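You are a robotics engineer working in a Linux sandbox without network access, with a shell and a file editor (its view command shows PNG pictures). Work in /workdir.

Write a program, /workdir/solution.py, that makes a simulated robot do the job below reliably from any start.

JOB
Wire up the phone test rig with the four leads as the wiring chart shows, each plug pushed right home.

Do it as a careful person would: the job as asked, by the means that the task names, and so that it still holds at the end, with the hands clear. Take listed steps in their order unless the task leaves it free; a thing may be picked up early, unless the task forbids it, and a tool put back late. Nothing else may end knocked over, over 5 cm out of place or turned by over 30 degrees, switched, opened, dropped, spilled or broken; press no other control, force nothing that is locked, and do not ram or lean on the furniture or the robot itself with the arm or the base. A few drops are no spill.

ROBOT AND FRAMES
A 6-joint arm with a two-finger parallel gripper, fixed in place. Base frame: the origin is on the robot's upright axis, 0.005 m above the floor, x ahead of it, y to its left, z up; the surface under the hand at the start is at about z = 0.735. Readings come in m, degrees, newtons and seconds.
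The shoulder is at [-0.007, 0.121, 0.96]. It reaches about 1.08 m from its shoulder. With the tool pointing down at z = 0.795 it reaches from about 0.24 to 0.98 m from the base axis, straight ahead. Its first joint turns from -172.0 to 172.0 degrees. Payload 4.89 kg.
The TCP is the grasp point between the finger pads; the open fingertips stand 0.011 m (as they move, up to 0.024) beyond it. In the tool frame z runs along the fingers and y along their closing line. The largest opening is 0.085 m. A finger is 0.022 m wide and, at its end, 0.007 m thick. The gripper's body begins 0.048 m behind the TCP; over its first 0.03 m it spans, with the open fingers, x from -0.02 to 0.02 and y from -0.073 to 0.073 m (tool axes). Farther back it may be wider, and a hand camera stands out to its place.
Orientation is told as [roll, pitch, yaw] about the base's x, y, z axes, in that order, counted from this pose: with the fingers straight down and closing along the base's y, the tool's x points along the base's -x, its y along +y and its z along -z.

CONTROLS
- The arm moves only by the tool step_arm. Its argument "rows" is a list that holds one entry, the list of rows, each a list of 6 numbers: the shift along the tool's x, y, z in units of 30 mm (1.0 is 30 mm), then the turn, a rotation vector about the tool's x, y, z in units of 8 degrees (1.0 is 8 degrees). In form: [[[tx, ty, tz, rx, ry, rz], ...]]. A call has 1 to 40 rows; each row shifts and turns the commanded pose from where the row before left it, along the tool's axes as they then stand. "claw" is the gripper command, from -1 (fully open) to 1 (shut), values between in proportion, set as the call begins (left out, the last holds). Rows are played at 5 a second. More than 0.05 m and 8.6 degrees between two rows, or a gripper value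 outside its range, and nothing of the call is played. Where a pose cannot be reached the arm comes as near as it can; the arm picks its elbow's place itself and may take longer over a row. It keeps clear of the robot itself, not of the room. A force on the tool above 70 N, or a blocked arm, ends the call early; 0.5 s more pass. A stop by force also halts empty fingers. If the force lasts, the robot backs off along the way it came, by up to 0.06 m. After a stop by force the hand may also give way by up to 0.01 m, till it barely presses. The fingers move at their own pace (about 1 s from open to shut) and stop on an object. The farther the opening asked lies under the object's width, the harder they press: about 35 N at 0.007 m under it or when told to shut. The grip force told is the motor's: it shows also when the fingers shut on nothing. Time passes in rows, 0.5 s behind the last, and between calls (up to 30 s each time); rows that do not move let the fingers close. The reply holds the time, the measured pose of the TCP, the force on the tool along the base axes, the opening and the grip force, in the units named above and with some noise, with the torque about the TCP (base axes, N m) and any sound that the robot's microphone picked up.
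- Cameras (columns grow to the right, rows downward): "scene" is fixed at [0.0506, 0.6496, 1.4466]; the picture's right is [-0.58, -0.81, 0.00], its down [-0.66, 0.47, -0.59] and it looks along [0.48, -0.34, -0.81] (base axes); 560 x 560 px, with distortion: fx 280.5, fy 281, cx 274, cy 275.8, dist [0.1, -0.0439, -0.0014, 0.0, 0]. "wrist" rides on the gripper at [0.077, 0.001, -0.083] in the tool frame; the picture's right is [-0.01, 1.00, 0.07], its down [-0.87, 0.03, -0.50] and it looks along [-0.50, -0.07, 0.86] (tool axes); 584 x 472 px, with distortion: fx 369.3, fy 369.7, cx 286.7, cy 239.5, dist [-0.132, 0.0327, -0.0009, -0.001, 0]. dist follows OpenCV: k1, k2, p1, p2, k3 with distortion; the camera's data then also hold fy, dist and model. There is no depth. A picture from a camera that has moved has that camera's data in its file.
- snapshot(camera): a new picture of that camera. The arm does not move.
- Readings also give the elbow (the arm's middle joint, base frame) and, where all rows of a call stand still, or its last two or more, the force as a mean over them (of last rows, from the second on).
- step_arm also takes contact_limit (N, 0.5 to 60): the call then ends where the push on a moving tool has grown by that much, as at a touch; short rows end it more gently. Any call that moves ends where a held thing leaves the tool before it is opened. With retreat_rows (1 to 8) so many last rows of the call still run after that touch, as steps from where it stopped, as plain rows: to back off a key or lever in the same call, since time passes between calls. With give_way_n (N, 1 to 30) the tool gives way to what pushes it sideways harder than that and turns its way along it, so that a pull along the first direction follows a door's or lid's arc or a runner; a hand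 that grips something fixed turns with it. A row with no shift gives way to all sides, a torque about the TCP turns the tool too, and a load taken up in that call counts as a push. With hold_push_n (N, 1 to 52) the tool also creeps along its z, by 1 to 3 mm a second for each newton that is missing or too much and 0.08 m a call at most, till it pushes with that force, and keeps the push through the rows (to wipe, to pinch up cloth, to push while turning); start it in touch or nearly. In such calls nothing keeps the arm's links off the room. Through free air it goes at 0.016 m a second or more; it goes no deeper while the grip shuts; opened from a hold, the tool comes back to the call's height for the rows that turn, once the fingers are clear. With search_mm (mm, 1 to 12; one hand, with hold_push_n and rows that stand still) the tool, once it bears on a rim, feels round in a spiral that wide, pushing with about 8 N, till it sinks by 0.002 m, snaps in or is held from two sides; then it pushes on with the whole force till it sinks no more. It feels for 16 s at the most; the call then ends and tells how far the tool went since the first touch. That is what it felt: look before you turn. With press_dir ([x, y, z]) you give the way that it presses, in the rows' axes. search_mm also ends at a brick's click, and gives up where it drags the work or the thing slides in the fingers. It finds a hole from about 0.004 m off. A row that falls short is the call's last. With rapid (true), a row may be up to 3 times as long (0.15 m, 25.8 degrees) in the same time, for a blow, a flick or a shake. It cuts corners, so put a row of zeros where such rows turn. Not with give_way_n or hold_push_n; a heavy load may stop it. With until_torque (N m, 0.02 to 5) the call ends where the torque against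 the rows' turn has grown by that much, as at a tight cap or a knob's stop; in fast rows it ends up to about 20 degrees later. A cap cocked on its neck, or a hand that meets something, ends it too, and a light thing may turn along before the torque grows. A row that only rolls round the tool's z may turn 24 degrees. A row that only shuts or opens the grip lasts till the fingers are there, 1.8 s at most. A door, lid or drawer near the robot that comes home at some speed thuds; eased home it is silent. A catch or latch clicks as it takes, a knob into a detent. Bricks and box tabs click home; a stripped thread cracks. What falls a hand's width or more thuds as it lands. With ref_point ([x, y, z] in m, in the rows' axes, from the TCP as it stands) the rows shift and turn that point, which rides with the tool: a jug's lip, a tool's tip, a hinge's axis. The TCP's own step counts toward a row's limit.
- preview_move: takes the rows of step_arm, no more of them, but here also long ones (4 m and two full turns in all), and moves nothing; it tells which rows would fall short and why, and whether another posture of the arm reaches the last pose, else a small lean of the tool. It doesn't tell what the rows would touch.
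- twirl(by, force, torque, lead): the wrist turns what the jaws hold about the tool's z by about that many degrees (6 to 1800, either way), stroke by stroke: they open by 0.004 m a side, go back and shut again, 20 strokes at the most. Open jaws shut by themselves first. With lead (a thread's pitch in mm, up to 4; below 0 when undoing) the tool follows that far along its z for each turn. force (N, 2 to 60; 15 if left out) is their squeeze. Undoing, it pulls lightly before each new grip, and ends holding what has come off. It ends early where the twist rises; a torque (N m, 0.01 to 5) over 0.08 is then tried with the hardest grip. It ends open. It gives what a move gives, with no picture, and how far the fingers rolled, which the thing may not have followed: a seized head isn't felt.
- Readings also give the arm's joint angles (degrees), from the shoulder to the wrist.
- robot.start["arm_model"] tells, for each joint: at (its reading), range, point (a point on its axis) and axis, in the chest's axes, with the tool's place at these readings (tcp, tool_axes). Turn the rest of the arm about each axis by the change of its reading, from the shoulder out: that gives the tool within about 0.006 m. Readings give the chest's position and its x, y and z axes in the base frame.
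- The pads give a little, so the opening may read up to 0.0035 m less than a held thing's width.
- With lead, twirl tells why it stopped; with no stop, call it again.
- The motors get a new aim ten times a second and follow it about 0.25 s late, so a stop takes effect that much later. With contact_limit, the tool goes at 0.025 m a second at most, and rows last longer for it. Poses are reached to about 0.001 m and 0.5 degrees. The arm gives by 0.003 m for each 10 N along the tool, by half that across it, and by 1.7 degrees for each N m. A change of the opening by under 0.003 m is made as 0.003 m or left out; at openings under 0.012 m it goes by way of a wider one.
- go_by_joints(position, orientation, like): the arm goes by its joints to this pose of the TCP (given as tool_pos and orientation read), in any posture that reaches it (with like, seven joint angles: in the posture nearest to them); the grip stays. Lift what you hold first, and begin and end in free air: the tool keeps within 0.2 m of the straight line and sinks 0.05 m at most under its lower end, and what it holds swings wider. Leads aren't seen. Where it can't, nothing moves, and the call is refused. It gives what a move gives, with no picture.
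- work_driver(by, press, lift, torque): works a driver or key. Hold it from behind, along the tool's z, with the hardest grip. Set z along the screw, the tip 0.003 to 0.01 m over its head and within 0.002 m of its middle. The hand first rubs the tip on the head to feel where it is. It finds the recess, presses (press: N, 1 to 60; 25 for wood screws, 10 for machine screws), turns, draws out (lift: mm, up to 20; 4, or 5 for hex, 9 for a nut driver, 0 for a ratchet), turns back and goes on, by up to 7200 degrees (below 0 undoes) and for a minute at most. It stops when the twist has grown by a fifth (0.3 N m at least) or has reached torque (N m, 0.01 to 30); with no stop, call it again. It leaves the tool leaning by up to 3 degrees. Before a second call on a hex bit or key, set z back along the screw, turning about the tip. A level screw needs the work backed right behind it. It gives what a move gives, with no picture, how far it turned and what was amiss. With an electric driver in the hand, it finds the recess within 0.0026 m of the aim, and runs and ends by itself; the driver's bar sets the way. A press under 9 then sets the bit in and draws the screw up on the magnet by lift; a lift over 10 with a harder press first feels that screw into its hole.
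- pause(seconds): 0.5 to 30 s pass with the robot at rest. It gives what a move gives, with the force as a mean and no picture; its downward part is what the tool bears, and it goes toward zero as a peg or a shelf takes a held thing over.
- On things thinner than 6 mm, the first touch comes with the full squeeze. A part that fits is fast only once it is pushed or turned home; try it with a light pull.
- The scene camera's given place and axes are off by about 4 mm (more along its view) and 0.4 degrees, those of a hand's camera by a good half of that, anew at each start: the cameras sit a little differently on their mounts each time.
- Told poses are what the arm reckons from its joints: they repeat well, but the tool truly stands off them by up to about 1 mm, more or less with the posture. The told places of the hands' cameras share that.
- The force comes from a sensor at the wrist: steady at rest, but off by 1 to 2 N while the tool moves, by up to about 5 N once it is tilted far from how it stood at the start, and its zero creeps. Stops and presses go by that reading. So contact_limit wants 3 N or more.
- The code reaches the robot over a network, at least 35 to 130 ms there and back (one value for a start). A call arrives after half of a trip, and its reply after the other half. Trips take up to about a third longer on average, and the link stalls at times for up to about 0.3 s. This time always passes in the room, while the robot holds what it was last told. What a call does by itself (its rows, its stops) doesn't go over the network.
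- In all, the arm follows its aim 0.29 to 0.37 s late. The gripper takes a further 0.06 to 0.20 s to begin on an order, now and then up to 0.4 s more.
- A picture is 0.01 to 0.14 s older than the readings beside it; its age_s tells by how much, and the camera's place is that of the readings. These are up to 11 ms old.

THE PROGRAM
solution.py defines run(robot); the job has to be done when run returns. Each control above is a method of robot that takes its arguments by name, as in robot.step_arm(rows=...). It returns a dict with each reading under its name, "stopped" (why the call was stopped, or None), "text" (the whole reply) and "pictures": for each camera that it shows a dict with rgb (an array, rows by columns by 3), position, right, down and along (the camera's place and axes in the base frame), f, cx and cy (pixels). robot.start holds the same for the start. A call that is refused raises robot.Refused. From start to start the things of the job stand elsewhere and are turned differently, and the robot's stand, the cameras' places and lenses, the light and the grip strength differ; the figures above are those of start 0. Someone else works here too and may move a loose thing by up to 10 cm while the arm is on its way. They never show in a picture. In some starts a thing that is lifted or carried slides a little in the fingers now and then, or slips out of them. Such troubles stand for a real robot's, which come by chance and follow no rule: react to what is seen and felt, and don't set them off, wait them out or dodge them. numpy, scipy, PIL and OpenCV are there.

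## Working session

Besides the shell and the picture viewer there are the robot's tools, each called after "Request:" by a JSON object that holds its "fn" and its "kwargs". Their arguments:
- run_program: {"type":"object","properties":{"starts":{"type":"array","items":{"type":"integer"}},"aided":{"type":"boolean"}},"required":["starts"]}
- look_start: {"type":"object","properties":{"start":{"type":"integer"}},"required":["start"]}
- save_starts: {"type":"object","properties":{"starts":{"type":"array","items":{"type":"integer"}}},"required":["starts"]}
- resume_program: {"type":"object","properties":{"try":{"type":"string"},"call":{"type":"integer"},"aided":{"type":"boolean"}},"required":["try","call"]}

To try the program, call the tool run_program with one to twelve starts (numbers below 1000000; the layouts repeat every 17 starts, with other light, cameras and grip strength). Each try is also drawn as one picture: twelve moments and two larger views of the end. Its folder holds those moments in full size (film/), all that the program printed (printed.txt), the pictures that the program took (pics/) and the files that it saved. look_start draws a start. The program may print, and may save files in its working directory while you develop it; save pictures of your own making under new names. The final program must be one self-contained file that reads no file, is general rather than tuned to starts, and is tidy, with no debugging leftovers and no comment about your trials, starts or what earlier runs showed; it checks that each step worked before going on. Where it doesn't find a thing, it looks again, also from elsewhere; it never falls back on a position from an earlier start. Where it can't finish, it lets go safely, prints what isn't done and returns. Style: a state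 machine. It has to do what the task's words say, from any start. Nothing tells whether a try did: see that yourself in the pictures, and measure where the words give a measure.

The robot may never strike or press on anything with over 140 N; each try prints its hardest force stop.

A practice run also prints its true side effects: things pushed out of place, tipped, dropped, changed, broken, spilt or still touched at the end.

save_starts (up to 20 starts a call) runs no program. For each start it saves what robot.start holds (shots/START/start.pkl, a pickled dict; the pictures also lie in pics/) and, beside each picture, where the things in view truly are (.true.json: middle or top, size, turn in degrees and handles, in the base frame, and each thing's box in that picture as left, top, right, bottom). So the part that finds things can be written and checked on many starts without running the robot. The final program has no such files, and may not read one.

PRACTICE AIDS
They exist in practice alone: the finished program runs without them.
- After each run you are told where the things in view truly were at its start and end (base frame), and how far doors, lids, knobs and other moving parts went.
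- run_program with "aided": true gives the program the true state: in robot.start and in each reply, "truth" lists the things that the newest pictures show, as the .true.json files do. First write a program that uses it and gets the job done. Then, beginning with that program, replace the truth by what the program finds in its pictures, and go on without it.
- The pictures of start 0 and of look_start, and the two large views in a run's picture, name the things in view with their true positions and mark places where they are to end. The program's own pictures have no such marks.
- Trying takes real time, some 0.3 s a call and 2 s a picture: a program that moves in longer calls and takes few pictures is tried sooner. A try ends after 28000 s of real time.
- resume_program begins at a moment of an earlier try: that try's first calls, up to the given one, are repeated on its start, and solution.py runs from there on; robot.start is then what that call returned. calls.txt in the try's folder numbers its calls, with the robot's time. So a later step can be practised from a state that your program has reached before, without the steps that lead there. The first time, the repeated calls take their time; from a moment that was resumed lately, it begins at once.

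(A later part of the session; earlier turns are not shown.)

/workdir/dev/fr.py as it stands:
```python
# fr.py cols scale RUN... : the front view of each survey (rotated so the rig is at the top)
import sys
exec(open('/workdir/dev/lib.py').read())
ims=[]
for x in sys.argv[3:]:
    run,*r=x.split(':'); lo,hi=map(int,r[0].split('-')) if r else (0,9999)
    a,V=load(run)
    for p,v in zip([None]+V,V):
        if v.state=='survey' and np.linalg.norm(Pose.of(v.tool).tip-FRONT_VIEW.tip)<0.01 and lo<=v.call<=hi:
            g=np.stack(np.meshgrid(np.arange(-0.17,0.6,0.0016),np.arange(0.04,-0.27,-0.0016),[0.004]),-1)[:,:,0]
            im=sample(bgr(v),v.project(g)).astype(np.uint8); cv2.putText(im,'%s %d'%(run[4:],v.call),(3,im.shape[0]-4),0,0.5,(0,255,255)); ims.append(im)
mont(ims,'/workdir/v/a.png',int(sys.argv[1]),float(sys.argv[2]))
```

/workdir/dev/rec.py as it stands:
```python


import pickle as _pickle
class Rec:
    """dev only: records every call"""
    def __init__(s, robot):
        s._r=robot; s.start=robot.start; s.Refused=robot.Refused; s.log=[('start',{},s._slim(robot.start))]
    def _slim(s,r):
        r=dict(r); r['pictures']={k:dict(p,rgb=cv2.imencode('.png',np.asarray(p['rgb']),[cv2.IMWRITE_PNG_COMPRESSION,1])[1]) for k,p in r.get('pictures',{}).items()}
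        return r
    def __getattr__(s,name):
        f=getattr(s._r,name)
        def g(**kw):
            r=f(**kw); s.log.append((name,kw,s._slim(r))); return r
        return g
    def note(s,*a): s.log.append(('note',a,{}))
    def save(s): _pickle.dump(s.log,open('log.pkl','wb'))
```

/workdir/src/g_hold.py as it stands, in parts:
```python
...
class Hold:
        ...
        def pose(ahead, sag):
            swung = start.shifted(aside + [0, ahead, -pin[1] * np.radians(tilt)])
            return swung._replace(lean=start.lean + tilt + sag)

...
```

```bash
cd /workdir && cp -r src src_v6; cat > dev/s2.sh <<'EOF'
#!/bin/bash
# compact: drops routine details
python3 /workdir/dev/s.py "$@" | sed -E 's/ held\(-[2-4],-[1-3],1[2-6]\)//; s/ F[0-9.]+ cT//; s/ +/ /g; s/ s0\.[67][0-9]//; s/stopped in row [0-9]+: //; s/; the commanded pose[a-z ]*//; s/the force on the tool changed by as much as was a[a-z;]*/FORCE/g' | awk '/^==/{printf "\n%s:",$2;next} /^seats/{printf " %s\n",$0;next} NF{printf " %s |",$0}'
EOF
chmod +x dev/s2.sh; dev/s2.sh $(ls runs | grep -E '^027_')
```

```text
027_start340: 43 or-w(-117,61,5)h68 H T8.1 | 96 or-s(275,-111,5)h25 T5.9 | 146 wh-s(624,126,5)h98 l22 H held(-3,1,22) T6.5 | 197 wh-w(332,-64,6)h4 P0.038 0 UNPLUG held(-3,-3,18 a0.67) T5.7 | 256 wh-w(127,-95,5)h121 T8.6 | 316 gr-j(562,143,5)h63 H T12.8 | 374 gr-j(352,-71,5)h78 T13.1 | 435 bl-b(-184,-4,6)h125 s0.59 g2.2 P0.073 0 | 460 bl-b(-110,21,6)h62 g2.3 P0.078 0 | 479 bl-b(-59,-64,6)h33 T10.1 | 520 bl-b(-38,-108,6)h-177 T9.8 CHECK_SEAT CHECK_SEAT F5.1 CHECK_SEAT CHECK_SEAT CHECK_SEAT CHECK_SEAT F14.0 CHECK_SEAT | seats 1.1 -0.0 -0.4 0.5 0.7 0.6 1.1 1.0 -0.1 -0.3 0.8 0.8 0.5 1.2 1.5 1.1 0.1 -0.2 0.8 0.7 0.5 1.2 1.3 0.8 -0.0 -0.1 1.0 1.0 -0.3 -0.1 0.6 0.8 0.3 0.8 0.8 1.4 1.3 0.0 0.1 -0.2 0.7 0.8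 0.4 0.8 0.6 -0.0

027_start341: 43 or-s(7,-56,4)h76 T7.1 | 92 or-w(26,-133,5)h161 T9.3 | 151 wh-w(536,75,5)h127 T9.0 | 204 wh-s(522,-85,5)h28 g3.1 P0.103 0 | 221 wh-s(387,-91,4)h40 T6.2 | 276 bl-b(-136,172,6)h88 T10.2 | 327 bl-b(-98,-125,6)h158 T9.3 | 380 gr-j(541,-8,5)h69 P0.038 0 | 399 gr-j(595,-44,5)h45 H held(-3,-1,11) T13.4 | 457 gr-j(342,-54,5)h103 T14.3 | seats 0.1 0.1 0.9 -0.0 0.4 0.9 0.1 0.8

027_start342: 43 or-w(24,176,5)h114 l-10 P0.000 0 | 68 or-w(-30,214,5)h160 H T8.8 [117:CHOOSE>SURVEY] UNPLUG held(-3,-2,17) T9.0 | 171 or-s(320,-149,4)h63 T6.8 | 218 bl-b(-135,142,6)h86 held(-3,-2,10) T10.3 | 259 bl-b(-85,-127,6)h151 T10.4 | 302 wh-w(568,48,6)h128 P0.033 0 | 321 wh-w(506,-23,5)h161 T8.4 | 361 wh-s(500,-30,5)h41 g2.3 P0.078 0 | 378 wh-s(386,-94,4)h37 T6.1 | 419 gr-j(536,81,5)h66 H held(-2,-0,12) T14.9 | 468 gr-j(295,-92,5)h161 g3.7 T13.3 | seats 0.2 -0.4 -0.2 -0.1 -0.1 0.2 0.4 0.1 -0.3

027_start343: 43 or-w(-166,84,5)h94 H T8.3 | 99 or-s(286,-132,5)h29 T6.1 | 156 bl-b(-195,10,6)h108 T8.8 | 207 bl-b(-101,-143,6)h152 T9.6 | 263 wh-s(620,85,4)h110 H T6.2 | 307 wh-w(281,-20,5)h44 l10 P0.038 0 | 324 wh-w(231,-80,5)h107 T8.7 | 375 gr-j(473,-46,5)h155 g1.6 P0.038 0 | 392 gr-j(464,-53,5)h159 T14.1 | 450 gr-j(483,-116,5)h42 T13.3 | seats -0.6 0.7 0.6 0.3 0.5 1.0 0.1 -0.1

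027_start344: 43 or-s(68,232,4)h103 H T7.0 | 100 or-w(101,-185,5)h90 T9.9 | 167 wh-s(611,159,4)h71 P0.033 0 | 193 wh-w(603,184,5)h38 T9.0 [254:INSPECT>SURVEY] | 268 wh-s(202,-48,10)h134 p-20 r-17 g4.0 P0.133 0 UNPLUG held(-3,-4,17) T8.8 | 349 wh-s(461,-110,4)h31 T6.9 | 405 gr-j(501,-114,5)h161 T14.6 | 464 gr-j(492,-106,5)h54 T15.0 | 525 bl-b(-161,-17,6)h118 g2.3 P0.038 0 | 544 bl-b(31,-72,6)h41 T10.1 | 599 bl-b(-80,-112,6)h146 T10.2 | seats 0.6 -0.4 0.4 0.4 0.1 0.5 0.1 -0.6 -0.2

027_start345: 43 wh-w(526,-63,5)h101 T8.9 | 83 wh-s(430,-97,4)h28 T6.9 | 129 gr-j(473,152,5)h25 P0.000 0 | 154 or-s(1,202,4)h128 l11 H T7.0 | 208 or-w(60,-32,5)h175 g1.9 P0.063 0 | 225 or-w(32,-129,6)h-143 T9.8 | 284 gr-j(506,181,6)h19 H held(-6,-3,7) F9.2[-0.4 -3. ] cT F9.8[-0.6 -2.9] CHECK_SEAT T14.0 [380:CHOOSE>SURVEY] UNPLUG held(-3,-3,17) T14.3 | 457 gr-j(604,-203,5)h17 P0.043 0 | 474 gr-j(533,-158,5)h22 T13.4 | 531 bl-b(-133,133,6)h103 T10.6 | 584 bl-b(-98,-122,6)h156 T10.3 | seats 6.3 -0.3 -0.2 0.1 -0.0 0.3 0.7 0.4 -1.0 -0.0

027_start346: 41 or-s(-90,11,4)h90 l26 held(-3,0,27) T7.1 | 92 or-w(33,-156,5)h167 T9.8 | 152 bl-b(-167,-41,6)h98 T11.0 | 206 bl-b(-115,-139,6)h163 T11.2 | 264 wh-s(519,58,4)h91 l10 g2.3 P0.063 0 | 283 wh-s(579,58,5)h79 g1.7 P0.058 0 | 302 wh-s(536,164,4)h99 H T6.3 | 355 wh-w(240,-30,5)h98 l26 held(-2,-1,25 a0.51) T8.3 | 411 gr-j(501,137,4)h104 T14.9 | 468 gr-j(501,-123,4)h24 T14.5 | seats -0.4 0.1 0.6 0.7 0.0 0.5 -0.4 -0.3

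027_start348: 41 wh-w(512,104,6)h107 l30 held(-3,1,16 a0.58) F-0.5 cF held(-4,1,28) T7.7 | 112 wh-s(523,-63,5)h20 P0.043 0 | 129 wh-s(387,-90,5)h42 T6.1 | 169 gr-j(426,-49,4)h134 H held(-5,-2,10) T16.3[ 0.2 -1.2] | 229 gr-j(484,-148,5)h-1 T14.1 | 289 or-s(-99,6,4)h98 P0.033 0 | 308 or-s(43,-75,4)h46 T6.5 | 347 or-w(25,-121,5)h156 T9.0 | 404 bl-b(-142,115,6)h83 g3.1 P0.103 0 | 423 bl-b(-89,94,5)h24 T9.9 | 475 bl-b(-33,-119,6)h-177 T10.4 CHECK_SEAT F8.0 CHECK_SEAT | seats -0.3 0.1 0.4 0.6 1.6 1.5 0.5 -0.0 0.0 0.6 0.3 0.4 0.7 0.2 0.1

027_start351: 43 or-s(90,-75,4)h73 T7.0 | 82 or-w(52,-107,5)h149 T10.0 | 140 bl-b(-156,161,6)h111 T10.9 | 193 bl-b(-93,-137,6)h161 T9.4 | 249 wh-w(534,94,6)h91 g2.3 H held(-3,-4,17) T9.1 | 302 wh-s(388,-185,4)h-45 T6.6 | 343 gr-j(549,82,5)h124 H T14.7 | 404 gr-j(257,-143,5)h120 g1.7 P0.058 0 felt2.6 | 419 gr-j(255,-141,5)h146 g1.9 P0.063 0 | 436 gr-j(273,-108,5)h136 T14.6 | seats 0.4 0.3 0.0 0.2 0.5 0.2 -0.1 -0.1

027_start353: 43 or-s(-36,-35,4)h101 T5.8 | 81 or-w(26,-121,5)h159 T8.8 | 142 wh-w(531,86,6)h95 T9.5 | 193 wh-s(471,-87,4)h25 T6.2 | 237 gr-j(418,247,5)h146 H held(-3,-1,11) T14.7 | 296 gr-j(391,-25,5)h69 l22 held(-2,0,21) T14.3 | 356 bl-b(-50,169,6)h115 s0.59 l-10 P0.000 0 | 377 bl-b(62,261,5)h84 H T10.2 | 433 bl-b(-61,-56,6)h137 T10.6 | seats -0.7 0.1 0.3 0.6 -0.5 0.2 -0.8 -0.6

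027_start355: 56 wh-w(564,5,5)h154 T8.0 | 97 wh-s(425,-123,4)h19 T6.5 | 142 or-w(-78,159,6)h132 l-10 P0.000 0 | 165 or-s(-80,223,5)h74 H held(-2,-1,9) T5.8 | 208 or-w(84,-157,6)h139 T8.7 | 254 bl-b(-165,113,6)h95 T9.6 | 295 bl-b(-108,-131,6)h176 T9.2 | 338 gr-j(492,152,5)h59 l10 g2.8 P0.038 180 | 357 gr-j(436,184,5)h118 H T14.6 | 406 gr-j(502,-132,5)h13 T14.4 | seats -0.6 0.3 0.0 -0.2 0.4 -0.2 -1.0 -1.1

027_start356: 41 wh-w(605,-9,6)h48 felt2.8 held(-3,0,14) T9.2 | 83 wh-s(415,-146,4)h-5 T6.1 | 128 or-s(-100,141,4)h134 l-10 P0.000 0 | 151 or-s(-10,214,5)h56 H T6.7 | 195 or-w(66,-84,5)h136 T9.2 | 241 bl-b(-180,113,6)h122 T9.9 | 282 bl-b(-106,-133,6)h166 T10.2 | 325 gr-j(532,164,4)h50 g1.7 P0.058 0 | 344 gr-j(590,158,4)h36 H T15.6 | 394 gr-j(321,-166,5)h127 P0.038 0 | 413 gr-j(326,-98,5)h132 P0.038 0 | 430 gr-j(284,-103,5)h130 T14.3 CHECK_SEAT F5.4 CHECK_SEAT | seats -0.8 0.1 0.2 0.5 0.0 1.2 1.3 0.7 -0.6 -0.0 0.0 0.6 0.1 0.8 -0.2 -0.2
```

```bash
cd /workdir && ls runs/027_start340; cat dev/t_end.py | head -20; python3 dev/fr.py 3 1 027_start340:180-260 027_start342:100-170 027_start343:295-305 027_start344:235-262 027_start345:195-206 027_start345:360-455 027_start346:345-355 027_start351:290-302 027_start353:285-296
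```

```text
calls.txt
film
film.png
log.pkl
out.txt
pics
printed.txt
solution.py
# t_end.py RUN... : true stand-off (mm) of each plug, first seen in socket / at the end, against a line through the deepest
import sys
exec(open('/workdir/dev/lib.py').read())
for run in sys.argv[1:]:
    a,V=load(run); first={}; last={}
    for v in V:
        for t in v.truth:
            if 'plug' not in t['name']: continue
            c=a.world.into(t['centre'])*1000; k=KN[t['name'].split()[1]]
            if abs(c[2]-40)<3 and c[1]>-30 and v.state!='insert':
                s=min(SOCKETS.values(),key=lambda s:abs(s.u*1000-c[0])); g=-c[1]-13-(10-k.pin_length*1000)/2
                if v.state in('survey','check_all'): first.setdefault(s.u,g)
                last[s.u]=g
    u=np.array(sorted(last)); f=np.array([first.get(x,9) for x in u]); l=np.array([last[x] for x in u])
    fit=optimize.least_squares(lambda x:f-x[0]-x[1]*u,[0,0],loss='cauchy',f_scale=0.2).x; b=fit[0]+fit[1]*u
    print(run[4:],'bias %.1f %.1f |'%(b[0],b[-1]),' '.join('%4.1f/%-4.1f'%(x,y) for x,y in zip(f-b,l-b)))
```

View /workdir/v/a.png

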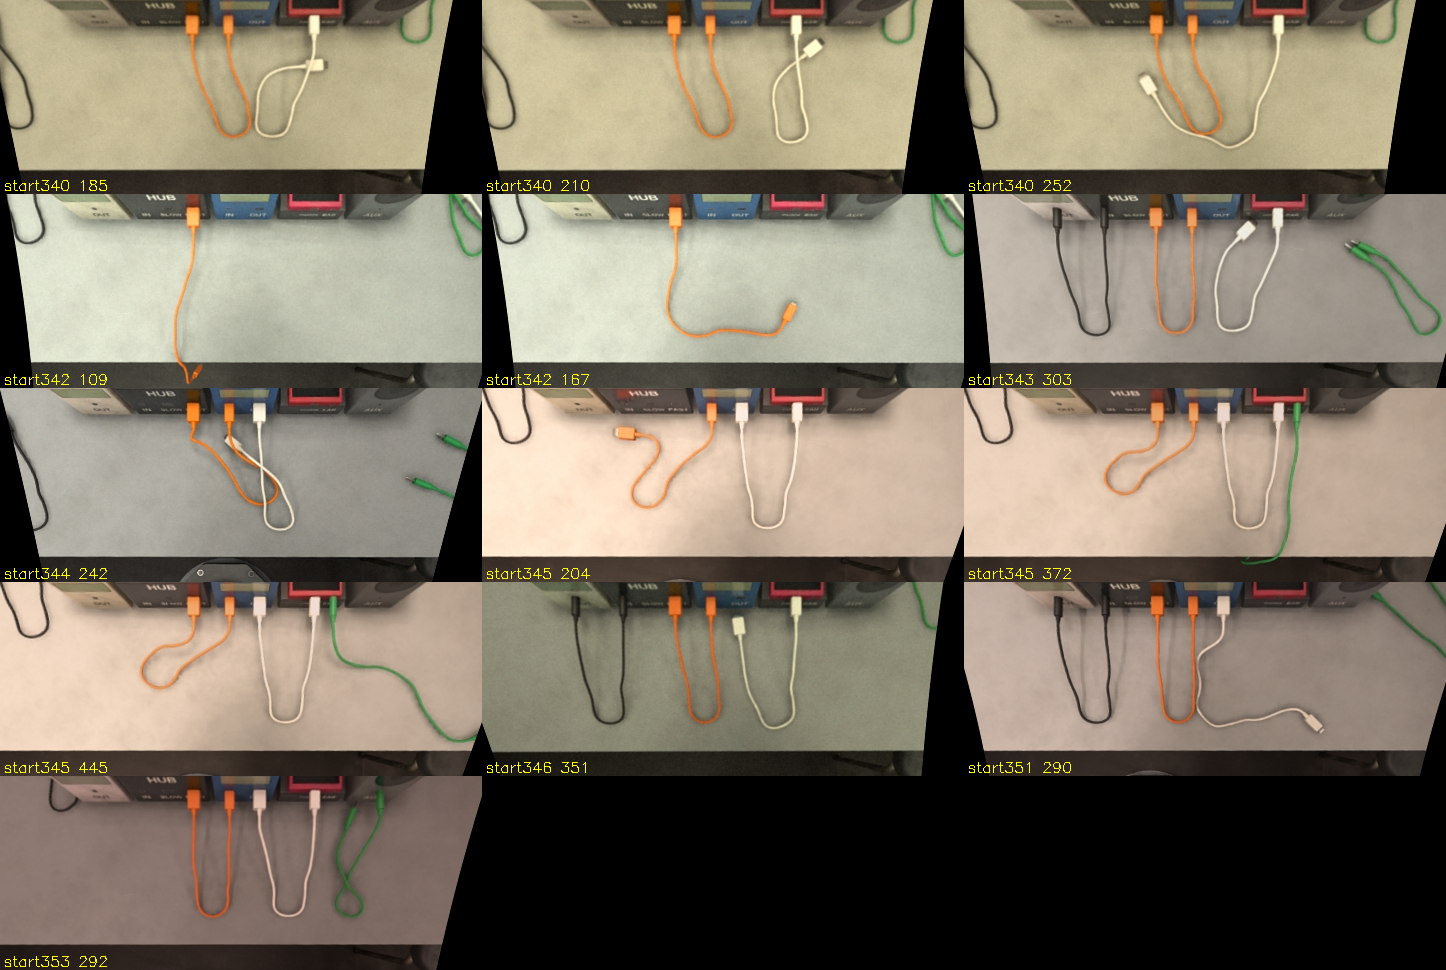

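```bash
cd /workdir && ls && wc -l src/*.py && cat build.sh
```

```text
__pycache__
build.sh
data
dev
pics
runs
shots
solution.py
src
src_v5
src_v6
start0
v
   398 src/a_core.py
   125 src/b_rig.py
   105 src/c_sockets.py
   114 src/d_chart.py
   338 src/e_leads.py
   213 src/f_room.py
   137 src/g_hold.py
   595 src/h_job.py
  2025 total
#!/bin/bash
# build.sh            -> final program;   build.sh dev/x.py ... -> program with dev harness appended
cd /workdir; if [ $# -eq 0 ]; then cat src/*.py > solution.py; else cat src/*.py dev/rec.py "$@" > solution.py; fi
python3 -m py_compile solution.py && wc -l solution.py
```

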